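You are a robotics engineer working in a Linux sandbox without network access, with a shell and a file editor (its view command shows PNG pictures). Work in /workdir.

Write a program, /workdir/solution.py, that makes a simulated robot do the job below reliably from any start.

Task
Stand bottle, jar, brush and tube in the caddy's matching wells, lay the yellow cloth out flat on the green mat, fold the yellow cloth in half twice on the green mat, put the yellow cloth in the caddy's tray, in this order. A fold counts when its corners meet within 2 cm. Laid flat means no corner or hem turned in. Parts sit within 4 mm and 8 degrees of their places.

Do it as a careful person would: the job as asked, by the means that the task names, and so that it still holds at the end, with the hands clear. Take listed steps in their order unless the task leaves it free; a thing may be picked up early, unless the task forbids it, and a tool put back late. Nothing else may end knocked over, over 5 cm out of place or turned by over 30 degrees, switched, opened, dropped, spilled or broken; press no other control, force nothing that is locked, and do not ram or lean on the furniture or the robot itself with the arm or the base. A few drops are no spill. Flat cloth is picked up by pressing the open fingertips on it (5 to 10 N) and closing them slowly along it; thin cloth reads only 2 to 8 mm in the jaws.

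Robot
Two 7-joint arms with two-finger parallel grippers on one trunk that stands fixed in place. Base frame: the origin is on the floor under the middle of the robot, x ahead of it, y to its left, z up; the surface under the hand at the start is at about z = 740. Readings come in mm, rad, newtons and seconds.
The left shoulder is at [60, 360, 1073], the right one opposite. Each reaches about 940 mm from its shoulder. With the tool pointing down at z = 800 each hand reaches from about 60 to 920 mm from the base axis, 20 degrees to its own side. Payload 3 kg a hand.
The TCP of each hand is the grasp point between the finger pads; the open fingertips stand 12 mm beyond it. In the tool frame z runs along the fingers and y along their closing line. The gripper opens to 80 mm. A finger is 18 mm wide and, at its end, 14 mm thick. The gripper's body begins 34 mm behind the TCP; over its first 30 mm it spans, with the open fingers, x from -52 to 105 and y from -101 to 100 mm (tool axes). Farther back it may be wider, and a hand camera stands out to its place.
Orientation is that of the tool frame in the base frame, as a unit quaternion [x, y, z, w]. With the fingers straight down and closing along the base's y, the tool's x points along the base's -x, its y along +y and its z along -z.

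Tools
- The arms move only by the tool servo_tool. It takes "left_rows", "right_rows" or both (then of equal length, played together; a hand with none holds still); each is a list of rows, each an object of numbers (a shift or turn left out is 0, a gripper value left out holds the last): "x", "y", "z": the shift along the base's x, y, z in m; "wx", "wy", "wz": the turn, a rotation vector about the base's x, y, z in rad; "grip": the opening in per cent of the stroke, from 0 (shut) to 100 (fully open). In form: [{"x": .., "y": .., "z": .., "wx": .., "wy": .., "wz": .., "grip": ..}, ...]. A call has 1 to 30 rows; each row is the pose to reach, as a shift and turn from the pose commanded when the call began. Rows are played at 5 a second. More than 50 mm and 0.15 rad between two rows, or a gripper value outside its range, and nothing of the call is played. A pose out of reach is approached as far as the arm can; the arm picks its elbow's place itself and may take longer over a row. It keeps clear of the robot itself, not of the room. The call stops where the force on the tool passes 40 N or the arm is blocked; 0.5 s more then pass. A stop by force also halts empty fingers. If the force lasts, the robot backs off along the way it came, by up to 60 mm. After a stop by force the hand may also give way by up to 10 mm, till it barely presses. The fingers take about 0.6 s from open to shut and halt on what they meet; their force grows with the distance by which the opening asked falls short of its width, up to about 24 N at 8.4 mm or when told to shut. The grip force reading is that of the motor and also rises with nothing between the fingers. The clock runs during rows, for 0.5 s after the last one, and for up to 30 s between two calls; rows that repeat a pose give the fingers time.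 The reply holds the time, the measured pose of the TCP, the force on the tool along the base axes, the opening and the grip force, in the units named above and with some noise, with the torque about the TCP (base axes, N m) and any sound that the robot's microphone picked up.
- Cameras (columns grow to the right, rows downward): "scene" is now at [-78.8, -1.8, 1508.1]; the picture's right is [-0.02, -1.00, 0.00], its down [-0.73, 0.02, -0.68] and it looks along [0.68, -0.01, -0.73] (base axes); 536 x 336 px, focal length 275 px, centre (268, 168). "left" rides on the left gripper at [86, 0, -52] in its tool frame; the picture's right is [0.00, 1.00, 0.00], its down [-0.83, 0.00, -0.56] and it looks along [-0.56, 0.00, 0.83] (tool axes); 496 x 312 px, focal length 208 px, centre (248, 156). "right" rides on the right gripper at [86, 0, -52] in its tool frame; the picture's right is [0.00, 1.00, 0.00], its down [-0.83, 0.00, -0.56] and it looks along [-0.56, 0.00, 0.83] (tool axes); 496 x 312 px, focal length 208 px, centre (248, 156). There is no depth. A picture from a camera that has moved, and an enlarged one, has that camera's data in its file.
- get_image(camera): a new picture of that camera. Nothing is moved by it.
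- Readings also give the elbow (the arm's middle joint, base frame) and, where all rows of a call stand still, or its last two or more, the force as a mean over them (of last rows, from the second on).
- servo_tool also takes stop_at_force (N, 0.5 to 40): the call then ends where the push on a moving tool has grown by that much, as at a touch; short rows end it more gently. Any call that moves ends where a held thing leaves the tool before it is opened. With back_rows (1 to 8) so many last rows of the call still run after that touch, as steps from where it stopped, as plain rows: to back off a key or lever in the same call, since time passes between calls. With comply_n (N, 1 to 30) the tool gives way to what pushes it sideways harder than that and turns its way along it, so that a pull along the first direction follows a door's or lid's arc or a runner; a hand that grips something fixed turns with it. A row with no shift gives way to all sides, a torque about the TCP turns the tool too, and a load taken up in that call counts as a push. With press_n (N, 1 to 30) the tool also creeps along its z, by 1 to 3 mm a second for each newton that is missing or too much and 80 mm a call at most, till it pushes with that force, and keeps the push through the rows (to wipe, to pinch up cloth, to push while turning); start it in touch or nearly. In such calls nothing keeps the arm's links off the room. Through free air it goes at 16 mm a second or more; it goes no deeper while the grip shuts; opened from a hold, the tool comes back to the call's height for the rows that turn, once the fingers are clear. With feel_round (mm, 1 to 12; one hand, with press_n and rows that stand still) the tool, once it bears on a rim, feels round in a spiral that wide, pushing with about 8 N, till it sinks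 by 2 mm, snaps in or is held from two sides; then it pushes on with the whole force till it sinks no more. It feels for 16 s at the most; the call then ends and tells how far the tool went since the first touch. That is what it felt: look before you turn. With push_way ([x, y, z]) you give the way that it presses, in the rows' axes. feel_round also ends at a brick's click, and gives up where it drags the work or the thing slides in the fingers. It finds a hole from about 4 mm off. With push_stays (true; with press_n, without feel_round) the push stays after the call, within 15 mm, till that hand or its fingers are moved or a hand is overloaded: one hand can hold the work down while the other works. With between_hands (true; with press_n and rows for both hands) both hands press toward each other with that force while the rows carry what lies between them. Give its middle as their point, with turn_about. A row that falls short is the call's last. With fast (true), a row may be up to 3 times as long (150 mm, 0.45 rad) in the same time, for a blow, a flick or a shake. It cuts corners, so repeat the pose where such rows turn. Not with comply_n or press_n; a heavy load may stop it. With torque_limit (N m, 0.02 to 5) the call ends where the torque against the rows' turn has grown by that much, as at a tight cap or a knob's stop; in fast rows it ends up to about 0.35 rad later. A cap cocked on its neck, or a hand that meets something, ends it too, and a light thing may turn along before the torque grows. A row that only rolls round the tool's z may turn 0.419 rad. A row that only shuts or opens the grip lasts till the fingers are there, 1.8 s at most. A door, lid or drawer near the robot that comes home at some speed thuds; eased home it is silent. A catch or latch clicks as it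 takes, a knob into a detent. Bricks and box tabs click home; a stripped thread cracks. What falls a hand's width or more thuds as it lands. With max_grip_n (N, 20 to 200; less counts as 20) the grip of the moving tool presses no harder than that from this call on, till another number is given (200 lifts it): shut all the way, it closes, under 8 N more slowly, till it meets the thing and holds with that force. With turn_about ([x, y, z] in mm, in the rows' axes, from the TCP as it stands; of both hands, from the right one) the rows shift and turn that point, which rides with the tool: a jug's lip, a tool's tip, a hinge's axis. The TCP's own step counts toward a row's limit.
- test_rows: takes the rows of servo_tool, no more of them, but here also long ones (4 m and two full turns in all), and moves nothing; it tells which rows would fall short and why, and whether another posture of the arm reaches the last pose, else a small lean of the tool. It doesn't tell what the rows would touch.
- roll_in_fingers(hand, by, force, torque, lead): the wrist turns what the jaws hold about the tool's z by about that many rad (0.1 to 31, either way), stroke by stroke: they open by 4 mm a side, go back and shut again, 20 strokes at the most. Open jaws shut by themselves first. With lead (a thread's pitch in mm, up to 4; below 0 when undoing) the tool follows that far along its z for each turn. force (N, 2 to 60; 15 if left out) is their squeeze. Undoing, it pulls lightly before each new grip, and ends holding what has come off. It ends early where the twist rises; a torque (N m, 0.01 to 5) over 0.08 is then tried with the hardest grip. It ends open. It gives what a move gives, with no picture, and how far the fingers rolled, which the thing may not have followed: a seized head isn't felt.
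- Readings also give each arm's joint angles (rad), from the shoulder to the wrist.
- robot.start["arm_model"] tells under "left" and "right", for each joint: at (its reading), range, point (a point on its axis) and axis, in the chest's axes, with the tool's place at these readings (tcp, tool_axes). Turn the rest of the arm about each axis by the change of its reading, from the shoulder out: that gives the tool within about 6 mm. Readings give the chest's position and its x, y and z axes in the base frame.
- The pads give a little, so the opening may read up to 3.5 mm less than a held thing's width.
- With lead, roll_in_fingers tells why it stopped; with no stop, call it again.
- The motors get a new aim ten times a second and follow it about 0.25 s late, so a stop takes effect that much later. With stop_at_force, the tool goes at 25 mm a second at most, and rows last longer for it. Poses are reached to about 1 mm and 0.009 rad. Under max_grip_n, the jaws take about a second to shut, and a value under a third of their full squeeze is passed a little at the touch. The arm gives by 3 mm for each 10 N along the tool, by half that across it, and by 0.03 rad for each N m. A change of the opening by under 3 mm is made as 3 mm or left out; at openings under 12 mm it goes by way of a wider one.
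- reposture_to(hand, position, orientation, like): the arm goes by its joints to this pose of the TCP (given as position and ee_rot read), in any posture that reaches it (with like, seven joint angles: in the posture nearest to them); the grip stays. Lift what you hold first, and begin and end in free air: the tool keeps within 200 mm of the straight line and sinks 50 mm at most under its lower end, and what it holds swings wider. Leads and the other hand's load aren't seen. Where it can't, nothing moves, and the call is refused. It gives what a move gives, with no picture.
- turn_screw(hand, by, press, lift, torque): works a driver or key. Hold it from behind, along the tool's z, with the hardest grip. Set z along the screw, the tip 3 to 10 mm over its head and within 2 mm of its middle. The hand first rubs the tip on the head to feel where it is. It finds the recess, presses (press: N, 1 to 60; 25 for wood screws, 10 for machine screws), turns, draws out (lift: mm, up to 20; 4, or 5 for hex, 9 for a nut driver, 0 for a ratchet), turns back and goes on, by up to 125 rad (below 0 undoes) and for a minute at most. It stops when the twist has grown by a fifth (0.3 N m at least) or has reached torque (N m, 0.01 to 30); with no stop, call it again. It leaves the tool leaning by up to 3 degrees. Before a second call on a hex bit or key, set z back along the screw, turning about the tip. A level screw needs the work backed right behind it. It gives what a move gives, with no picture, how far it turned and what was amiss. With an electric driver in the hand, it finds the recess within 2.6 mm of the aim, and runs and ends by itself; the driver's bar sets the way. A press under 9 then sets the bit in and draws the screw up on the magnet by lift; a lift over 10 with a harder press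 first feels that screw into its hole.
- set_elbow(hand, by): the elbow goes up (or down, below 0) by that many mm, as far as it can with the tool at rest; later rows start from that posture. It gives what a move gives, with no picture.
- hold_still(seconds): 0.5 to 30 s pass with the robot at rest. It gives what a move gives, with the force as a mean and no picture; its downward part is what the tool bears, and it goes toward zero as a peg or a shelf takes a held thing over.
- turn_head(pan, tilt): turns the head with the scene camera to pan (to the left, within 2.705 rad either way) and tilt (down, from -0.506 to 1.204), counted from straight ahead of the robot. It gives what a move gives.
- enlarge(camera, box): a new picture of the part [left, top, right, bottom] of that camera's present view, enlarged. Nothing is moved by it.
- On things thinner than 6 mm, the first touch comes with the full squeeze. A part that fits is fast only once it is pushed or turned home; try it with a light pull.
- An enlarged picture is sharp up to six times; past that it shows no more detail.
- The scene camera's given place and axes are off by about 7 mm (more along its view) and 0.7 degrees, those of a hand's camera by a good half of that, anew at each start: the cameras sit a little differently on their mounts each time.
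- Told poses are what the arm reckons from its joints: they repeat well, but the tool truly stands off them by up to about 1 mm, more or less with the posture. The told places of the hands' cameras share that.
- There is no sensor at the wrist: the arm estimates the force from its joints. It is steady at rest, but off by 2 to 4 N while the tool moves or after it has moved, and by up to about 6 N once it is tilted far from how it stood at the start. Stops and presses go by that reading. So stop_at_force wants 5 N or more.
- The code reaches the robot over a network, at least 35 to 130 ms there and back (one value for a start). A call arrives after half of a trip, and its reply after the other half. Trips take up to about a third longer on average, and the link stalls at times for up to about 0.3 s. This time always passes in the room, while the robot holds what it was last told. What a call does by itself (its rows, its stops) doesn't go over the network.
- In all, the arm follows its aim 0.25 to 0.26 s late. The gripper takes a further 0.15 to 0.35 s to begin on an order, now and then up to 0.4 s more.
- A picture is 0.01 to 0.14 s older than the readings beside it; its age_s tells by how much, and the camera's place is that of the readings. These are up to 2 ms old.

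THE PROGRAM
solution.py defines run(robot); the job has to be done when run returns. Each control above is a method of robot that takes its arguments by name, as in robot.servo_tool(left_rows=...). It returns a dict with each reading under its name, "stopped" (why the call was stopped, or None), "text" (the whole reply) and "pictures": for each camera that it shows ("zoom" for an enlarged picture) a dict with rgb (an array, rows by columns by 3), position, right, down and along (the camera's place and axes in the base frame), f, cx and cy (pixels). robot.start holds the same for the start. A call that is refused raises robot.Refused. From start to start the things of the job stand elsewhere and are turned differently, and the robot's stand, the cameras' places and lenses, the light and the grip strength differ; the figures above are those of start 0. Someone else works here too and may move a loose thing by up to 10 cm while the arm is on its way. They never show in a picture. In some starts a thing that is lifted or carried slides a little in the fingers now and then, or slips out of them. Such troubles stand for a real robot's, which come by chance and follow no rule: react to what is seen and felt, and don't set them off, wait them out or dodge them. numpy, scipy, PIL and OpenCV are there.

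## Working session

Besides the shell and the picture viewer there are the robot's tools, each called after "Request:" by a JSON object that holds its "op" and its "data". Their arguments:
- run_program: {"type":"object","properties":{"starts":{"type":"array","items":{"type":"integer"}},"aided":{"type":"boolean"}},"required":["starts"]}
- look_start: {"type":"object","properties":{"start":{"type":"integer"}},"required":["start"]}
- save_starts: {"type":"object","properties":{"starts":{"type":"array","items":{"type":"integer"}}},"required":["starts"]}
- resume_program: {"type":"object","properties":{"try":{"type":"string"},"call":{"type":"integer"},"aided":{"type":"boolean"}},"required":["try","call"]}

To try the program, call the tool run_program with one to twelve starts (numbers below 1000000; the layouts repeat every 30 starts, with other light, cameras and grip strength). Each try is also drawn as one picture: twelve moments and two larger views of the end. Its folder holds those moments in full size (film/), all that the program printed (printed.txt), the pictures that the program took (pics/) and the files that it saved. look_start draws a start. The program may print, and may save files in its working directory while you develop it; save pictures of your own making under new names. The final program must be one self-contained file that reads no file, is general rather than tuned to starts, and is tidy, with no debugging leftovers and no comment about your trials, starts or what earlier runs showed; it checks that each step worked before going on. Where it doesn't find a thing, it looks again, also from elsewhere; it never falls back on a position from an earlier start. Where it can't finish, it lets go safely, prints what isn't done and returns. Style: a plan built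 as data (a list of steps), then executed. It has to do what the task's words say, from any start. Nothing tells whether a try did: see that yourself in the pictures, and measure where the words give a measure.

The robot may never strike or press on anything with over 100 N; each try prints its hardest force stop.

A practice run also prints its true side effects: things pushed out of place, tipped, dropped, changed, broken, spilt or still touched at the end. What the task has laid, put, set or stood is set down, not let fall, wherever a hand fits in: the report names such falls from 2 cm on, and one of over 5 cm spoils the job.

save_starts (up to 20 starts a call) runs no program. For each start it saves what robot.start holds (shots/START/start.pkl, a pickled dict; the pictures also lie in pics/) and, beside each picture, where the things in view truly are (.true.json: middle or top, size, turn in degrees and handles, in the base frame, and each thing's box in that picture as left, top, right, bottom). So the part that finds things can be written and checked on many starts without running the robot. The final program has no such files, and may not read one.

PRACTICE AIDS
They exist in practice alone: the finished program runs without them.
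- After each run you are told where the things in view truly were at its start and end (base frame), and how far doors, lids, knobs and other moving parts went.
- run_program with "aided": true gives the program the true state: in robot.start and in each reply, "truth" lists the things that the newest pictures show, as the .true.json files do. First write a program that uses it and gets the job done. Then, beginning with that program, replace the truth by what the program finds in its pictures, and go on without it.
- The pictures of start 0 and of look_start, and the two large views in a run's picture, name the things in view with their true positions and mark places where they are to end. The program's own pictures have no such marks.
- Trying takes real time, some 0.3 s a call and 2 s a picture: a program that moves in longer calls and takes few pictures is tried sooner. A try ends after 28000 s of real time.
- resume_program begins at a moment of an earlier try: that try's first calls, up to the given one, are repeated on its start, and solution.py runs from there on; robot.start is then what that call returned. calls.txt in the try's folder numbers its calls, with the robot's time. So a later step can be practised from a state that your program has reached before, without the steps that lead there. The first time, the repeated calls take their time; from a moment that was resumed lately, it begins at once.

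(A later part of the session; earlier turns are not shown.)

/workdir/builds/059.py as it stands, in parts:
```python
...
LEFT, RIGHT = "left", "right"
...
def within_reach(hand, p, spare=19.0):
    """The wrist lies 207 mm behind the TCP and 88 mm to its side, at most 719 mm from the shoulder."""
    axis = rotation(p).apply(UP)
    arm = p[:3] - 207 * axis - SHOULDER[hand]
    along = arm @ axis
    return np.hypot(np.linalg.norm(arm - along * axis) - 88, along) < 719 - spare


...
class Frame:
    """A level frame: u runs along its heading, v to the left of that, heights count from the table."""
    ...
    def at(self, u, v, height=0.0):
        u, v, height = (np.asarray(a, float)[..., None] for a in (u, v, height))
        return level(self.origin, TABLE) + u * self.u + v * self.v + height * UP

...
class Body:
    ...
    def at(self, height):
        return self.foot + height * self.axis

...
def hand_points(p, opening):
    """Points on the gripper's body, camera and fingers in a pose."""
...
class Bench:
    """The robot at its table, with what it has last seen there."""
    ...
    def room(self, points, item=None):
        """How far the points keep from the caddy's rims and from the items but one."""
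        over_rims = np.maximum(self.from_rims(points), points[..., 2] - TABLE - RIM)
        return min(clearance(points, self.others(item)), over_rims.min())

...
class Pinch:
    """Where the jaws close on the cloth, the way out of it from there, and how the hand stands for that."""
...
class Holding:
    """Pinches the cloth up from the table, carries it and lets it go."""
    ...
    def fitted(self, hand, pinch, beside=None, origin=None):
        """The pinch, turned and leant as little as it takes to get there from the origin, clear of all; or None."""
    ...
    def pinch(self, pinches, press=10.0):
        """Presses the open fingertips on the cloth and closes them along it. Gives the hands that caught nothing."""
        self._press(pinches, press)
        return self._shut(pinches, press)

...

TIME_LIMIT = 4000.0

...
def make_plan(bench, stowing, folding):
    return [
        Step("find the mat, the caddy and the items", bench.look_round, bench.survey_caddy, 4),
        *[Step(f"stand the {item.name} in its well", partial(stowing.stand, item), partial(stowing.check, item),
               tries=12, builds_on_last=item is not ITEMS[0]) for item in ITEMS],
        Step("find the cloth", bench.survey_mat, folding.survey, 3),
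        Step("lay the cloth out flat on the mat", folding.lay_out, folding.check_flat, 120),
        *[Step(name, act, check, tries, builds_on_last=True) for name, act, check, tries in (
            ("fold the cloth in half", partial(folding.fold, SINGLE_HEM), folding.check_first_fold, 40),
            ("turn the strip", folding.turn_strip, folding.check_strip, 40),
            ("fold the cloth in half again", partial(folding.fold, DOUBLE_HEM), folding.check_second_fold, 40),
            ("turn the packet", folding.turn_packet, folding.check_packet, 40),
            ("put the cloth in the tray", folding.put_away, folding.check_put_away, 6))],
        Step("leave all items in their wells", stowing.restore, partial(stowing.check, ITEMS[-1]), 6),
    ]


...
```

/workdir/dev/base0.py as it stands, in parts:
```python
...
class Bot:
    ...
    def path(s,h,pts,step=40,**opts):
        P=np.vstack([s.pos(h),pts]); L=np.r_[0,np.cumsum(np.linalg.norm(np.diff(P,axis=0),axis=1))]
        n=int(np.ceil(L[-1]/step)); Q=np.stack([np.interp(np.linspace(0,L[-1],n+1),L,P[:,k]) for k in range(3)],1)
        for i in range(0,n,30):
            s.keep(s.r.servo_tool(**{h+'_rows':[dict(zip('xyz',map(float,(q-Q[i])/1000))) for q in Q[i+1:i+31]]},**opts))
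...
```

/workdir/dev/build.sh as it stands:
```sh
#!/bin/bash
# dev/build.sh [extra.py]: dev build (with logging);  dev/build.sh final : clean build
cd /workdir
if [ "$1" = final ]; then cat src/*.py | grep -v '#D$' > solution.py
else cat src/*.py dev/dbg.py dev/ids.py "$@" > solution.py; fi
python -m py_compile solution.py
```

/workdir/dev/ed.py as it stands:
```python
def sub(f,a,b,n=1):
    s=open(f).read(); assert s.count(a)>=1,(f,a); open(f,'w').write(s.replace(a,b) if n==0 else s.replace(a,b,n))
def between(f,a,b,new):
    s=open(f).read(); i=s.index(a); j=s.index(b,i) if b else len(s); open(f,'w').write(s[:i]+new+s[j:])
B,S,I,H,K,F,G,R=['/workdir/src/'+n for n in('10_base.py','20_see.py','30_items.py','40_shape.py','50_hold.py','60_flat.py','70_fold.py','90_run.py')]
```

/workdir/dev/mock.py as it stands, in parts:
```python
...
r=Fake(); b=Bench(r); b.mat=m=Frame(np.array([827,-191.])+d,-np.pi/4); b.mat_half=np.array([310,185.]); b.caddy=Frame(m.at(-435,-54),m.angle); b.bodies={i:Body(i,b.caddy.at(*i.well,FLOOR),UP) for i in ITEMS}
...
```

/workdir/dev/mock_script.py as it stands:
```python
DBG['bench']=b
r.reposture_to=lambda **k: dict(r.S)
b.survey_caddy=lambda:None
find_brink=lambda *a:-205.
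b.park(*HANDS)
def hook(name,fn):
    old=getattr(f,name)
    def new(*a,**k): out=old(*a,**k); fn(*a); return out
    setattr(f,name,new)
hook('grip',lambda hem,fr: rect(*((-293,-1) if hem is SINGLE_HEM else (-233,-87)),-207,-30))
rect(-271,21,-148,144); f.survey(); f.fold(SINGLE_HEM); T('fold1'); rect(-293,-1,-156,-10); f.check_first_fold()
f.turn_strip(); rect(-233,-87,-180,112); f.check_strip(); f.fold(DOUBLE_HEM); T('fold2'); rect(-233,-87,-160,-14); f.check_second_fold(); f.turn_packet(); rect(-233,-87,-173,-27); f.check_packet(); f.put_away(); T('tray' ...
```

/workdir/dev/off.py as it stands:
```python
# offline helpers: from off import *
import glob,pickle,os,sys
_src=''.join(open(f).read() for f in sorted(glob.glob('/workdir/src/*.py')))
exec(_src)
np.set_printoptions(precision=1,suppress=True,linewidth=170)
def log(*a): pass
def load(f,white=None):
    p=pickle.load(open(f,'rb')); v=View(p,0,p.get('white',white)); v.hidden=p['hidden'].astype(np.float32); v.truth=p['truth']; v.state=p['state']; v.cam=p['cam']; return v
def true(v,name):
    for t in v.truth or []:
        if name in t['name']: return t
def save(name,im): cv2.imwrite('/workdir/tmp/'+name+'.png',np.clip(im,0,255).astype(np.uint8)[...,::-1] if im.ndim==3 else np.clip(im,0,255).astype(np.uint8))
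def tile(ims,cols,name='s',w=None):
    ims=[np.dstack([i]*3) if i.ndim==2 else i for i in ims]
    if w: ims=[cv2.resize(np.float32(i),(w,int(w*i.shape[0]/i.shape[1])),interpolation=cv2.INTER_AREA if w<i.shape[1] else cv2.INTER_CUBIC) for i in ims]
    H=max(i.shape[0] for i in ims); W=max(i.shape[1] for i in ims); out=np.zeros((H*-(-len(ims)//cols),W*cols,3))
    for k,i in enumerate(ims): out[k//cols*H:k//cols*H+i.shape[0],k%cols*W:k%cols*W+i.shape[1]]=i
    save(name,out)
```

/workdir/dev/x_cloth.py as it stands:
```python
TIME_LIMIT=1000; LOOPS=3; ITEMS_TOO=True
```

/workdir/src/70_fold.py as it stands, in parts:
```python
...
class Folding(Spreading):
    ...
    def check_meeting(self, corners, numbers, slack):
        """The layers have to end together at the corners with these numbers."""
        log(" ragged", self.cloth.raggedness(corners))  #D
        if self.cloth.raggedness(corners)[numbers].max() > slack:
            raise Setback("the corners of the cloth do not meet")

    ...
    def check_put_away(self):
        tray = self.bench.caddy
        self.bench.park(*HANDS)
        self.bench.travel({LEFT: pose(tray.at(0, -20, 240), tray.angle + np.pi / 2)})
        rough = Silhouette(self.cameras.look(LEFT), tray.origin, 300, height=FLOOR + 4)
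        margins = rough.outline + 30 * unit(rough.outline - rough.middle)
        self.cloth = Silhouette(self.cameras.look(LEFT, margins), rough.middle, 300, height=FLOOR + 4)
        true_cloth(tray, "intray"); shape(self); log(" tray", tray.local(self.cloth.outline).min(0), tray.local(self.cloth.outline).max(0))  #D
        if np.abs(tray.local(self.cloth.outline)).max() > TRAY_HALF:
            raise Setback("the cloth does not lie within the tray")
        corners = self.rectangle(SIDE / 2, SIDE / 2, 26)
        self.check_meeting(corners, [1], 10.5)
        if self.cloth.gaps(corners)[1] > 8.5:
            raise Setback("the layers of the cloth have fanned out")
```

```bash
cd /workdir; for s in 128 129; do grep -B7 -A4 "passed its limit" runs/064_start$s/log.txt | cut -c1-330; echo; done; python - <<'E'
import sys,glob; sys.path.insert(0,'/workdir/dev')
from off import *
last=None
for p in sorted(glob.glob('/workdir/runs/064_start135/views/*.pkl')):
    v=load(p)
    try: c=true(v,'cleaning caddy')
    except Exception as e: continue
    if not c: continue
    k=c.get('centre') or c.get('middle')
    if k!=last: print(p[-7:],c); last=k
E
```

```text
SETBACK 541.1 lay the cloth out flat : the sides of the cloth measure 263, 266, 275, 293 mm ['check_flat', 'expect', 'rectangle']
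ACT iron
 line 0 [-5.0, 15.0, 14.0] [280.0, 279.0, 278.0] 28.0
 stroke left [-189.2, -97.8] [-301.2, -96.0] 112 0.0 [-20.2, -100.7] [-1.4, 1.4]
  stroked ([-296.0, -96.0], 14.7, [10.3, -8.1, 2.8]) ([-26.0, -97.0], 15.2, [-5.7, 5.3, 12.5])
  TRUE stroked #70 [[-239, 88, 4], [-318, -121, 23], [-67, -165, 4], [-75, 79, 1]] 0.81 28.0
 stroke right [-46.2, -100.2] [47.7, -101.8] 94 0.0 [-184.2, -97.9] [2.5, -2.6]
STOP 569.1 stopped in row 6 (right hand): the force on the tool passed its limit at 40 N (the reading
  stroked ([-9.0, -101.0], 12.3, [0.9, -0.4, 0.4]) ([-181.0, -98.0], 16.0, [-1.1, -0.3, 1.9])
  TRUE stroked #71 [[-230, 89, 3], [-314, -122, 22], [-61, -168, 5], [-68, 75, 2]] 0.81 28.0
 line 0.5 [7.0, 4.0, 4.0] [274.0, 271.0, 269.0] 27.0
 stroke left [-195.5, 7.7] [-289.4, 9.2] 94 0.0 [-26.5, 4.8] [-0.6, 1.8]

  TRUE take_tip #118 [[-237, 177, 28], [-182, -45, 11], [22, -106, 25], [-204, -46, 14]] 0.44 51.0
 tip [-196.5, -33.2] 166 204
  TRUE pinched #119 [[-237, 177, 28], [-187, -30, 6], [18, -111, 13], [-208, -39, 14]] 0.43 52.0
 pinch right 894.5 [-196.5, -33.2] 46 lean 0.0 z 14.9 w 2.3 20.5 OK
STOP 901.4 stopped in row 6 (right hand): the force on the tool changed by as much as was asked; the 
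 stretch 901.4 216.88
  TRUE preside #120 [[-105, -11, 278], [87, -111, 281], [112, -148, 48], [-71, -31, 76]] 0.15 305.0
STOP 911.1 stopped in row 6 (right hand): the force on the tool passed its limit at 40 N (the reading
  TRUE survey #122 [[-229, 103, 3], [-179, -132, 10], [65, -162, 1], [-96, 4, 8]] 0.59 33.0
 shape [[-220.0, -143.0], [78.0, -157.0], [26.0, -30.0], [-233.0, 118.0]] sides [298.0, 136.0, 298.0, 261.0] stray 26 gaps [8.0, 10.0, 16.0, 16.0] trueoff [42.0, 14.0, 127.0, 15.0] meet [159.0, 166.0, 231.0, 240.0, 246.0, 396.0] area 519
SETBACK 919.1 lay the cloth out flat : the sides of the cloth measure 136, 261, 298, 298 mm ['check_flat', 'expect', 'rectangle']
 whole 288.42 [5.5, 4.5] True

001.pkl {'name': 'cleaning caddy', 'centre': [470.0, 138.0, 751.0], 'size': [220.0, 290.0, 22.0], 'yaw': -45.0, 'tilt': 0, 'foot_top_z': [740.0, 762.0]}
094.pkl {'name': 'cleaning caddy', 'centre': [469.0, 139.0, 751.0], 'size': [220.0, 290.0, 22.0], 'yaw': -45.0, 'tilt': 0, 'foot_top_z': [740.0, 762.0]}
100.pkl {'name': 'cleaning caddy', 'centre': [483.0, 143.0, 754.0], 'size': [220.0, 290.0, 22.0], 'yaw': -52.0, 'tilt': 1, 'foot_top_z': [740.0, 767.0]}
101.pkl {'name': 'cleaning caddy', 'centre': [483.0, 143.0, 751.0], 'size': [220.0, 290.0, 22.0], 'yaw': -52.0, 'tilt': 0, 'foot_top_z': [740.0, 763.0]}
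```

```bash
cd /workdir; grep -n "#9[4-9]\|#10[0-2]" -A1 runs/064_start135/log.txt | cut -c1-260; grep -n "def stroke" -A40 src/50_hold.py; grep -n "def lead" -A22 src/50_hold.py;  grep -n "def unpinch" -A16 src/50_hold.py
```

```text
252:  TRUE stroked #94 [[-20, 78, 6], [-81, -198, 1], [-320, -161, 6], [-297, 119, 13]] 0.88 26.0
253- stroke right [-68.4, -118.6] [43.6, -116.3] 112 0.0 False False
--
261:  TRUE stroked #95 [[-23, 82, 6], [-81, -198, 1], [-320, -162, 6], [-305, 120, 13]] 0.89 25.0
262- stroke right [-203.7, 97.1] [-83.7, 99.5] 120 -0.36 False False
--
264:  TRUE survey #97 [[-23, 82, 6], [-81, -198, 1], [-320, -162, 6], [-305, 120, 13]] 0.89 25.0
265- shape [[-336.0, -157.0], [-85.0, -200.0], [-24.0, 79.0], [-318.0, 128.0]] sides [255.0, 285.0, 298.0, 286.0] stray 7 gaps [5.0, 3.0, 1.0, 7.0] trueoff [16.0, 4.0, 4.0, 15.0] meet [242.0, 282.0, 285.0, 286.0, 385.0, 389.0] area 789
--
269:  TRUE survey #99 [[-23, 82, 6], [-81, -198, 1], [-320, -162, 6], [-305, 120, 13]] 0.89 25.0
270- shape [[-335.0, -158.0], [-84.0, -200.0], [-24.0, 79.0], [-318.0, 127.0]] sides [254.0, 285.0, 298.0, 286.0] stray 7 gaps [3.0, 3.0, 1.0, 7.0] trueoff [15.0, 4.0, 3.0, 15.0] meet [242.0, 282.0, 285.0, 286.0, 385.0, 389.0] area 788
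--
273:  TRUE pinched #100 [[-23, 82, 6], [-81, -198, 1], [-327, -158, 2], [-297, 119, 14]] 0.88 24.0
274- pinch right 728.4 [-328.4, -88.0] 42.0 lean 0.0 z 16.5 w 3.3 19.6 OK
275:  TRUE pinched #101 [[-15, 59, 4], [-66, -196, 1], [-333, -156, 1], [-293, 117, 14]] 0.9 17.0
276- pinch right 741.1 [-40.1, 18.7] 42.0 lean 0.0 z 14.1 w 2.2 25.1 OK
277:  TRUE hang #102 [[-288, 74, 396], [-274, 61, 232], [-213, 40, 72], [-250, 28, 138]] 0.12 419.0
278-  TRUE take_tip #103 [[-65, -119, 107], [-90, -88, 2], [-195, 13, 8], [-182, -47, 20]] 0.41 128.0
84:    def stroke(self, hand, line, start, end, anchors):
85-        """One hand holds the cloth down at one of the anchors, while the other strokes along a frame's u."""
86-        outward = SIDEWAYS[hand] * line.u
87-        ends = (Pinch(point, line.v, STROKE_OPENING, heading(-outward))
88-                for point in line.at(np.linspace(end, start, 12)[:6], 0))
89-        last = next(filter(None, (self.fitted(hand, pinch, origin=line.at(start, 0)) for pinch in ends)), None)
90-        if last is None:
91-            log(" no stroke", hand)  #D
92-            return
93-        first = replace(last, point=line.at(start, 0))
94-        anchor = self._anchor(OTHER[hand], anchors, heading(outward), first.pose(22))
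95-        log(" stroke", hand, self.bench.mat.local(first.point), self.bench.mat.local(last.point), round(abs(end - start)), round(first.lean, 2), anchor is not None and self.bench.mat.local(anchor), anchor is not None and anchor[3:5] * 10)  #D
96-        if anchor is None:
97-            return
98-        poses, openings = {hand: first.pose(22), OTHER[hand]: anchor}, {hand: STROKE_OPENING, OTHER[hand]: 0}
99-        self.bench.travel({h: shifted(p, 25 * UP) for h, p in poses.items()}, openings)
100-        self.arms.move(poses, step=8, stop_at_force=15, may_stop=True)
101-        self.arms.jaws({h: [opening] * 6 for h, opening in openings.items()}, press_n=STROKE_PRESS)
102-        self.arms.shift([OTHER[hand]], -ANCHOR_SINK * UP, may_stop=True)
103-        self.arms.shift([hand], last.point - first.point + STROKE_LIFT * UP, step=8, stop_at_force=22, may_stop=True)
104-        log("  stroked", *[(self.bench.mat.local(self.arms.position(h)).round().tolist(), round(float(self.arms.height(h)), 1), self.arms.force(h).tolist()) for h in poses])  #D
105-        self.arms.shift(HANDS, 40 * UP, step=20)
106-        self.cameras.look("scene"); true_cloth(self.bench.mat, "stroked")  #D
107-
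108-    def _anchor(self, hand, points, yaw, beside):
109-        """The pose of a hand whose shut fingers hold down one of the points, clear of the other hand; or None."""
110-        for point, lean, turn in product(points, (0.2, 0.36), (0.0, 0.4, -0.4)):
111-            for choice in yaw_choices(hand, point, yaw + turn):
112-                with suppress(Setback):
113-                    p = reaching(hand, pose(level(point, TABLE + 22), choice, lean, yaw))
114-                    if (np.hypot(*p[3:5]) < 0.55 and gap_between({hand: p, OTHER[hand]: beside}) > 12
115-                            and self.bench.room(np.vstack(hand_points(shifted(p, -8 * UP), 0))) > 8):
116-                        return p
117-        return None
118-
119-    def take_tip(self, hand, near, direction):
120-        """Pinches astride the tip that points that way, further in after each miss."""
121-        pinch = Pinch(near, direction, STROKE, heading(-direction))
122-        for attempt in range(3):
123-            for height, half in ((150, 200), (70, 90))[min(attempt, 1):]:
124-                self.bench.travel({hand: reaching(hand, pinch.pose(height))})
175:    def lead(self, stations, span, step=35.0):
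176-        """Leads the edge that both hands hold through stations: each a frame at the edge's middle and a height."""
177-        paths = {hand: [] for hand in HANDS}
178-        for edge, height in stations:
179-            for hand, (point,) in abreast(edge, span, [(0, height)]).items():
180-                held, aim = self.held[hand], astride(hand, edge, point, slant=0.58)
181-                held.yaw, held.lean, held.outward = held.yaw + wrapped(aim.yaw - held.yaw), aim.lean, aim.outward
182-                paths[hand].append(self.holding_pose(hand, point))
183-        self.arms.move(paths, step=step, gently=True)
184-        self.check_hold()
185-
186-    def swing_round(self, frame):
187-        """Lifts the edge that both hands hold and swings it round till it lies along the frame's u."""
188-        edge = middle_between({hand: self.arms.position(hand) for hand in HANDS})
189-        self.lead(arc(Frame(edge.at(0, 50), edge.angle), frame, 300), np.clip(self.arms.span(), 185, 220))
190-
191-    def stretch(self, most):
192-        """Draws the right hand away from the left till the cloth is taut, and gives their distance."""
193-        away = unit(level(self.arms.position(RIGHT) - self.arms.position(LEFT), 0))
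194-        farthest = reaching(RIGHT, shifted(self.arms.pose(RIGHT), (most - self.arms.span()) * away))
195-        self.arms.move({RIGHT: farthest}, step=5, stop_at_force=6, may_stop=True)
196-        log(" stretch", self.arms.readings["time"], self.arms.span())  #D
197-        self.check_hold()
212:    def unpinch(self, hands=HANDS, press=6.0):
213-        """Sets the fingertips down and spreads the pleats out flat again, outwards, as the jaws open."""
214-        pinches = {hand: self.held.pop(hand) for hand in hands}
215-        self.arms.jaws({hand: [0] * 6 for hand in hands}, press_n=press)
216-        self._slide_outer_fingers(pinches, lambda p: np.linspace(13, min(p.opening + 4, STROKE), 8), press)
217-        self.arms.shift(hands, 45 * UP, step=15)
218-
219-    def release(self, *hands):
220-        self.arms.jaws(dict.fromkeys(hands, 24))
221-        self.held = {hand: pinch for hand, pinch in self.held.items() if hand not in hands}
222-
223-    def let_go(self):
224-        """Puts down on the mat what the hands still hold, and takes them aside."""
225-        self.held = {hand: pinch for hand, pinch in self.held.items() if self.arms.holds(hand)}
226-        if self.held and not all(self._is_low_over_mat(hand) for hand in self.held):
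227-            self._bring_over_mat(RIGHT if RIGHT in self.held else LEFT)
228-        if self.held:
```

```bash
cd /workdir; sed -n 1,83p src/50_hold.py; grep -n "def room" -B2 -A22 src/*.py; grep -n "def hand_points" -A22 src/*.py
```

```text
# ---------------------------------------------------------------- holding the cloth

AHEAD, LEFTWARD = towards(0.0), towards(np.pi / 2)
SINGLE_PLEAT = 2.8
STROKE_PRESS, STROKE_LIFT, STROKE_OPENING, ANCHOR_SINK = 6.0, 0.5, 44.0, 4.0


def edge_between(corners):
    return Frame(corners[LEFT], heading(corners[RIGHT] - corners[LEFT]))


def middle_between(corners):
    return Frame((corners[LEFT] + corners[RIGHT]) / 2, edge_between(corners).angle)


def abreast(frame, span, profile):
    """Ways for both hands, on either side of the frame's origin, through (v, height) pairs."""
    return {hand: [frame.at(SIDEWAYS[hand] * span / 2, v, height) for v, height in profile] for hand in HANDS}


def arc(start, end, height):
    """Stations from one frame to another."""
    turn = wrapped(end.angle - start.angle)
    return [(Frame(start.origin + t * (end.origin - start.origin), start.angle + t * turn), height)
            for t in np.linspace(0, 1, 7)]


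class Holding:
    """Pinches the cloth up from the table, carries it and lets it go."""

    def __init__(self, bench):
        self.bench, self.arms, self.cameras = bench, bench.arms, bench.cameras
        self.held = {}

    def look(self, hand, near, half, cell=1.0):
        view = self.cameras.look(hand)
        true_cloth(self.bench.mat, sys._getframe(1).f_code.co_name.strip("<>"))  #D
        return Silhouette(view, near, half, cell)

    def fitted(self, hand, pinch, beside=None, origin=None):
        """The pinch, turned and leant as little as it takes to get there from the origin, clear of all; or None."""
        changes = [(askew, lean) for askew in (0.0, 0.25, -0.25, 0.5, -0.5)
                   for lean in (pinch.lean, 0.0, 0.12, -0.12, 0.24, -0.24, 0.33, -0.36, -0.5)]
        way = [pinch.point] if origin is None else np.linspace(pinch.point, origin, 6)
        for askew, lean in sorted(changes, key=lambda change: 1.5 * abs(change[0]) + abs(change[1] - pinch.lean)):
            for yaw in yaw_choices(hand, pinch.point, pinch.yaw + askew):
                choice = replace(pinch, yaw=yaw, lean=lean)
                if all(self._is_feasible(hand, replace(choice, point=point), beside) for point in way):
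                    return choice
        return None

    def _is_feasible(self, hand, pinch, beside):
        low, high = pinch.pose(14), pinch.pose(62)
        return (within_reach(hand, low, 4) and self.bench.room(np.vstack(hand_points(low, pinch.opening))) > 8
                and self.bench.mat.local(pinch.point)[1] > -self.bench.mat_half[1]
                and (beside is None or min(gap_between({hand: p, OTHER[hand]: beside}) for p in (low, high)) > 12))

    def pinch(self, pinches, press=10.0):
        """Presses the open fingertips on the cloth and closes them along it. Gives the hands that caught nothing."""
        self._press(pinches, press)
        return self._shut(pinches, press)

    def _slide_outer_fingers(self, pinches, widths, press):
        rows = {hand: [dict(zip("xyz", map(float, (width - self.arms.width(hand)) / 2000 * p.outward)),
                            grip=float(100 * width / STROKE)) for width in widths(p)] for hand, p in pinches.items()}
        self.arms.play(rows, press_n=press)

    def _press(self, pinches, press):
        openings = {hand: p.opening for hand, p in pinches.items()}
        self.arms.move({hand: p.pose(42) for hand, p in pinches.items()}, step=20, opening=openings)
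        self.arms.move({hand: p.pose(22) for hand, p in pinches.items()}, step=5, stop_at_force=15, may_stop=True)
        self.arms.jaws({hand: [opening] * 6 for hand, opening in openings.items()}, press_n=press)

    def _shut(self, pinches, press):
        zs = [self.arms.height(hand) for hand in pinches]  #D
        self.arms.jaws({hand: [0, 0] for hand in pinches}, press_n=press, max_grip_n=20)
        self.arms.shift(pinches, 10 * UP, step=5, may_stop=True)
        self.arms.jaws({hand: [0, 0] for hand in pinches}, max_grip_n=200)
        self.cameras.look("scene"); true_cloth(self.bench.mat, "pinched")  #D
        for z, (hand, p) in zip(zs, pinches.items()): log(" pinch", hand, self.arms.readings["time"], self.bench.mat.local(p.point), p.opening, "lean", p.lean, "z", z, "w", self.arms.width(hand), self.arms.squeeze(hand), "OK" if self.arms.holds(hand) else "MISS")  #D
        self.held.update({hand: p for hand, p in pinches.items() if self.arms.holds(hand)})
        return [hand for hand in pinches if hand not in self.held]

src/30_items.py-100-        return [body for body in self.bodies.values() if body.item is not item]
src/30_items.py-101-
src/30_items.py:102:    def room(self, points, item=None):
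src/30_items.py-103-        """How far the points keep from the caddy's rims and from the items but one."""
src/30_items.py-104-        over_rims = np.maximum(self.from_rims(points), points[..., 2] - TABLE - RIM)
src/30_items.py-105-        return min(clearance(points, self.others(item)), over_rims.min())
src/30_items.py-106-
src/30_items.py-107-    def look_round(self):
src/30_items.py-108-        """Finds the mat and the caddy, first from the head and then from the hands."""
src/30_items.py-109-        self.park(*HANDS)
src/30_items.py-110-        for pan in (None, -0.4, 0.4, 0.0):
src/30_items.py-111-            if pan is not None:
src/30_items.py-112-                self.arms.robot.turn_head(pan=pan, tilt=0.8)
src/30_items.py-113-            scene = self.cameras.look("scene")
src/30_items.py-114-            try:
src/30_items.py-115-                self.mat, self.mat_half = find_mat(scene)
src/30_items.py-116-                break
src/30_items.py-117-            except Setback:
src/30_items.py-118-                continue
src/30_items.py-119-        else:
src/30_items.py-120-            raise Setback("the green mat is not in sight")
src/30_items.py-121-        self._calibrate(RIGHT, self.mat.at(-50, -150, 360), self.mat.angle + np.pi / 2)
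src/30_items.py-122-        self.survey_mat()
src/30_items.py-123-        self.park(RIGHT)
src/30_items.py-124-        near = spot_caddy(scene, self.mat.origin)
src/30_items.py:7:def hand_points(p, opening):
src/30_items.py-8-    """Points on the gripper's body, camera and fingers in a pose."""
src/30_items.py-9-    bar = [(x, y) for x in np.linspace(-32, 32, 6) for y in np.linspace(-101, 101, 15)]
src/30_items.py-10-    stalk = [(x, y) for x in np.linspace(-52, 105, 13) for y in np.linspace(-22, 22, 4)]
src/30_items.py-11-    body = [(x, y, z) for x, y in bar + stalk for z in (-34, -49, -64, -85)]
src/30_items.py-12-    fingers = [(x, side * (opening / 2 + y), z) for x in (-9, -3, 3, 9) for side in (-1, 1)
src/30_items.py-13-               for y, z in (*((y, FINGERTIP) for y in np.linspace(0, 14, 5)), (17, -10), (24, -30))]
src/30_items.py-14-    return p[:3] + rotation(p).apply(body), p[:3] + rotation(p).apply(fingers)
src/30_items.py-15-
src/30_items.py-16-
src/30_items.py-17-def clearance(points, bodies):
src/30_items.py-18-    return min((body.distance(points) for body in bodies), default=np.inf)
src/30_items.py-19-
src/30_items.py-20-
src/30_items.py-21-def arm_balls(hand, p):
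src/30_items.py-22-    """Balls, as middles and radii, that fill the gripper, the wrist and the forearm's end in a pose."""
src/30_items.py-23-    wrist = p[:3] - np.outer([110, 160, 210, 260], rotation(p).apply(UP))
src/30_items.py-24-    forearm = wrist[2] - np.outer([-35, 88, 170], towards(bearing(hand, p))) + np.outer([0, 0, 40], UP)
src/30_items.py-25-    gripper = np.vstack(hand_points(p, STROKE))
src/30_items.py-26-    return np.vstack([wrist, forearm, gripper]), np.r_[[58] * 5, [85] * 2, [4] * len(gripper)]
src/30_items.py-27-
src/30_items.py-28-
src/30_items.py-29-def gap_between(poses):
```

```bash
cd /workdir; sed -n 60,101p src/30_items.py; python - <<'E'
import sys,glob; sys.path.insert(0,'/workdir/dev')
from off import *
ims=[]
for n in (99,100,101):
    v=load('/workdir/runs/064_start135/views/%03d.pkl'%n); ims.append(np.ascontiguousarray(v.rgb))
    print(n,v.rgb.shape)
ims=[cv2.resize(i,(804,504),interpolation=cv2.INTER_CUBIC) for i in ims[:2]]
tile(ims,2)
E
sed -n 266,274p runs/064_start135/log.txt | cut -c1-200
```

```text
        return np.linalg.norm(self.arms.position(hand) - PARKING[hand]) < 20

    def _withdraw(self, hands):
        paths = {}
        for hand in hands:
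            start = self.arms.pose(hand)
            rise = max(TABLE + 70 - start[2], 0) * UP
            parted = shifted(start, parting(start, self.arms.position(OTHER[hand])) + rise)
            parted[:3] = ranged(hand, parted[:3], LEAST_REACH, np.inf)
            raised = shifted(parted, max(TABLE + 150 - parted[2], 0) * UP)
            paths[hand] = [reaching(hand, parted), reaching(hand, raised), pose(PARKING[hand], 0.0)]
        if paths:
            self.arms.move(paths, opening=dict.fromkeys(paths, STROKE))

    def travel(self, targets, openings=None):
        """Takes empty hands to their poses, over all that stands on the table."""
        paths = {}
        for hand, target in targets.items():
            start, end = self.arms.pose(hand), target.copy()
            if apart(start, end) > 60 or abs(start[5] - end[5]) > 0.5:
                end = shifted(end, parting(end, targets[OTHER[hand]])) if OTHER[hand] in targets else end
                start[2], end[2] = max(start[2], TABLE + OVER_ALL), max(end[2], TABLE + OVER_ALL)
            else:
                start[2] = max(start[2], min(end[2], TABLE + 60))
            paths[hand] = [start, end, target]
        self.arms.move(paths, opening=openings or dict.fromkeys(targets, STROKE), dwell=1)

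    def from_rims(self, points):
        """How far each point is from the tray's walls and the row of wells, as seen from above."""
        outside = (np.abs(self.caddy.local(points) - CADDY_MIDDLE) - CADDY_HALF).max(-1)
        return np.maximum(outside, TRAY_HALF - 3 - np.abs(self.caddy.local(points)).max(-1))

    def ground(self, points):
        """The height of the caddy's floor or of the table under each point."""
        return np.where((np.abs(self.caddy.local(points) - CADDY_MIDDLE) < CADDY_HALF).all(-1), FLOOR, 0.0)

    def is_over_mat(self, points, margin=0.0):
        return bool((np.abs(self.mat.local(points)) < self.mat_half + margin).all())

    def others(self, item=None):
        return [body for body in self.bodies.values() if body.item is not item]

99 (312, 496, 3)
100 (336, 536, 3)
101 (336, 536, 3)
SETBACK 712.1 lay the cloth out flat : the sides of the cloth measure 255, 285, 286, 298 mm ['check_flat', 'expect', 'rectangle']
ACT side
SETBACK 712.1 lay the cloth out flat : the cloth lies out of reach ['lay_out', 'throw_side', 'throw_flat']
  TRUE survey #99 [[-23, 82, 6], [-81, -198, 1], [-320, -162, 6], [-305, 120, 13]] 0.89 25.0
 shape [[-335.0, -158.0], [-84.0, -200.0], [-24.0, 79.0], [-318.0, 127.0]] sides [254.0, 285.0, 298.0, 286.0] stray 7 gaps [3.0, 3.0, 1.0, 7.0] trueoff [15.0, 4.0, 3.0, 15.0] meet [242.0, 282.0, 285.0
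SETBACK 716.7 lay the cloth out flat : the sides of the cloth measure 254, 285, 286, 298 mm ['check_flat', 'expect', 'rectangle']
ACT spread
  TRUE pinched #100 [[-23, 82, 6], [-81, -198, 1], [-327, -158, 2], [-297, 119, 14]] 0.88 24.0
 pinch right 728.4 [-328.4, -88.0] 42.0 lean 0.0 z 16.5 w 3.3 19.6 OK
```

View /workdir/tmp/s.png

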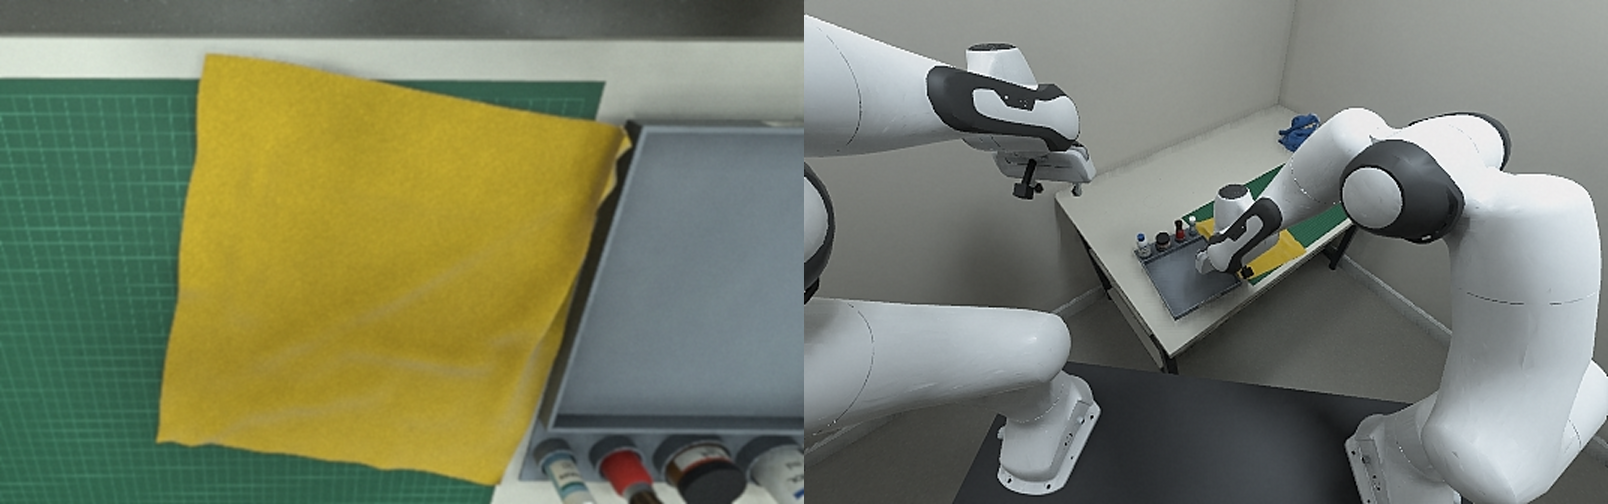

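```bash
cd /workdir; python - <<'E'
import sys; sys.path.insert(0,'/workdir/dev')
from ed import *
sub(H,'''        return (within_reach(hand, low, 4) and self.bench.room(np.vstack(hand_points(low, pinch.opening))) > 8
''','''        closing = np.vstack([points for share in (1, 0.5, 0) for points in hand_points(low, share * pinch.opening)])
        return (within_reach(hand, low, 4) and self.bench.room(closing) > 8
''')
sub(G,'self.check_meeting(corners, [1], 10.5)','self.check_meeting(corners, [1], 7.3)')
sub(R,'TIME_LIMIT = 4000.0','TIME_LIMIT = 4500.0')
sub(R,'folding.check_flat, 120)','folding.check_flat, 200)')
E
dev/build.sh dev/x_cloth.py; timeout 400 python dev/mock.py 2>&1 | tail -4
cat > tmp/t_fit.py <<'E'
import sys,time; sys.path.insert(0,'/workdir/dev')
from off import *
import types
b=Bench.__new__(Bench); b.mat=Frame(np.array([788.7,-157.4,740.]),np.radians(-44.7)); b.mat_half=np.array([309.3,183.4]); b.caddy=Frame(np.array([445.,113.,740.]),np.radians(-45)); b.bodies={}
h=Holding.__new__(Holding); h.bench=b
for u in (-328,-300,-270,-250,-435,-380):
    p=Pinch(b.mat.at(u,-88),-b.mat.u,42.0,b.mat.angle); t=time.process_time(); r=h.fitted(RIGHT,p)
    print(u,r and (round(r.yaw,2),r.lean),round(time.process_time()-t,2))
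E
python tmp/t_fit.py
```

```text
  ! ['<module>', 'put_away', 'take_at_edge', 'slide', 'move'] gap 32 room 3 []
  ! ['<module>', 'put_away', 'take_at_edge', 'slide', 'shift', 'move'] gap 32 room 3 []
  ! ['<module>', 'put_away', 'lay_down', 'shift', 'move'] gap 44 room 5 []
tray 162
-328 None 0.02
-300 (np.float64(-0.78), 0.0) 0.0
-270 (np.float64(-0.78), 0.0) 0.0
-250 (np.float64(-0.78), 0.0) 0.0
-435 (np.float64(-0.78), 0.0) 0.0
-380 (np.float64(-0.78), 0.0) 0.0
Traceback (most recent call last):
  File "<stdin>", line 3, in <module>
  File "/workdir/dev/ed.py", line 2, in sub
    s=open(f).read(); assert s.count(a)>=1,(f,a); open(f,'w').write(s.replace(a,b) if n==0 else s.replace(a,b,n))
                             ^^^^^^^^^^^^^
AssertionError: ('/workdir/src/40_shape.py', '        return (within_reach(hand, low, 4) and self.bench.room(np.vstack(hand_points(low, pinch.opening))) > 8\n')
```

```bash
cd /workdir; sed -i 's/for u in (-328,-300,-270,-250,-435,-380):/for u in (-345,-338,-334,-331,-328,-324,-320,-300,-285,-270,-435,-380):/' tmp/t_fit.py; python tmp/t_fit.py | tr '\n' ';'; echo; python - <<'E'
import sys; sys.path.insert(0,'/workdir/dev')
from ed import *
sub(K,'''        return (within_reach(hand, low, 4) and self.bench.room(np.vstack(hand_points(low, pinch.opening))) > 8
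''','''        closing = np.vstack([points for share in (1, 0.5, 0) for points in hand_points(low, share * pinch.opening)])
        return (within_reach(hand, low, 4) and self.bench.room(closing) > 8
''')
sub(G,'self.check_meeting(corners, [1], 10.5)','self.check_meeting(corners, [1], 7.3)')
sub(R,'TIME_LIMIT = 4000.0','TIME_LIMIT = 4500.0')
sub(R,'folding.check_flat, 120)','folding.check_flat, 200)')
E
dev/build.sh dev/x_cloth.py; timeout 400 python dev/mock.py 2>&1 | tail -1; python tmp/t_fit.py | tr '\n' ';'; grep -n "CADDY_HALF\|TRAY_HALF *=\|TRAY_HALF," src/*.py | head -5; head -12 dev/off.py
```

```text
-345 None 0.02;-338 None 0.02;-334 None 0.02;-331 None 0.02;-328 None 0.02;-324 None 0.02;-320 None 0.02;-300 (np.float64(-0.78), 0.0) 0.0;-285 (np.float64(-0.78), 0.0) 0.0;-270 (np.float64(-0.78), 0.0) 0.0;-435 (np.float64(-0.78), 0.0) 0.0;-380 (np.float64(-0.78), 0.0) 0.0;
tray 162
-345 None 0.05;-338 None 0.05;-334 None 0.05;-331 None 0.05;-328 None 0.05;-324 None 0.05;-320 None 0.05;-300 (np.float64(-0.78), 0.0) 0.0;-285 (np.float64(-0.78), 0.0) 0.0;-270 (np.float64(-0.78), 0.0) 0.0;-435 (np.float64(-0.78), 0.0) 0.0;-380 (np.float64(-0.78), 0.0) 0.0;src/20_see.py:16:TRAY_HALF = 108.5
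src/20_see.py:17:CADDY_MIDDLE, CADDY_HALF = (0.0, 35.0), (110.0, 145.0)
src/20_see.py:159:    side = np.linspace(-TRAY_HALF, TRAY_HALF, 48)
src/30_items.py:89:        outside = (np.abs(self.caddy.local(points) - CADDY_MIDDLE) - CADDY_HALF).max(-1)
src/30_items.py:94:        return np.where((np.abs(self.caddy.local(points) - CADDY_MIDDLE) < CADDY_HALF).all(-1), FLOOR, 0.0)
# offline helpers: from off import *
import glob,pickle,os,sys
_src=''.join(open(f).read() for f in sorted(glob.glob('/workdir/src/*.py')))
exec(_src)
np.set_printoptions(precision=1,suppress=True,linewidth=170)
def log(*a): pass
def load(f,white=None):
    p=pickle.load(open(f,'rb')); v=View(p,0,p.get('white',white)); v.hidden=p['hidden'].astype(np.float32); v.truth=p['truth']; v.state=p['state']; v.cam=p['cam']; return v
def true(v,name):
    for t in v.truth or []:
        if name in t['name']: return t
def save(name,im): cv2.imwrite('/workdir/tmp/'+name+'.png',np.clip(im,0,255).astype(np.uint8)[...,::-1] if im.ndim==3 else np.clip(im,0,255).astype(np.uint8))
```

```bash
cd /workdir; sed -i 's/42.0,b.mat.angle)/42.0,b.mat.angle+np.pi\/2)/' tmp/t_fit.py; python tmp/t_fit.py | tr '\n' ';'; echo; sed -i 's/for share in (1, 0.5, 0) for points/for share in (1,) for points/' src/50_hold.py; python tmp/t_fit.py | tr '\n' ';'; sed -i 's/for share in (1,) for points/for share in (1, 0.5, 0) for points/' src/50_hold.py; grep -n "for share in" src/50_hold.py; dev/build.sh final; python dev/unused.py; awk 'length>120' solution.py | wc -l; wc -l solution.py; grep -n "#D\|log(\|true_cloth\|snap(\|open(" solution.py; cp solution.py builds/065.py; rm -rf builds/src065; cp -r src builds/src065
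```

```text
-345 None 0.06;-338 None 0.07;-334 None 0.06;-331 None 0.06;-328 None 0.06;-324 None 0.06;-320 None 0.06;-300 None 0.06;-285 None 0.06;-270 (np.float64(0.79), 0.0) 0.0;-435 (np.float64(0.79), 0.0) 0.0;-380 (np.float64(0.79), 0.0) 0.0;
-345 None 0.02;-338 None 0.02;-334 (np.float64(0.79), 0.0) 0.0;-331 (np.float64(0.79), 0.0) 0.0;-328 (np.float64(0.79), 0.0) 0.0;-324 (np.float64(0.79), 0.0) 0.0;-320 (np.float64(0.79), 0.0) 0.0;-300 None 0.02;-285 None 0.02;-270 (np.float64(0.79), 0.0) 0.0;-435 (np.float64(0.79), 0.0) 0.0;-380 (np.float64(0.79), 0.0) 0.0;54:        closing = np.vstack([points for share in (1, 0.5, 0) for points in hand_points(low, share * pinch.opening)])
poses free {'self'}
0
2043 solution.py
285:        r, g, b = np.moveaxis(np.log((cv2.GaussianBlur(self.rgb, (0, 0), 0.6) + 6) / (self.white + 6)), -1, 0)
```

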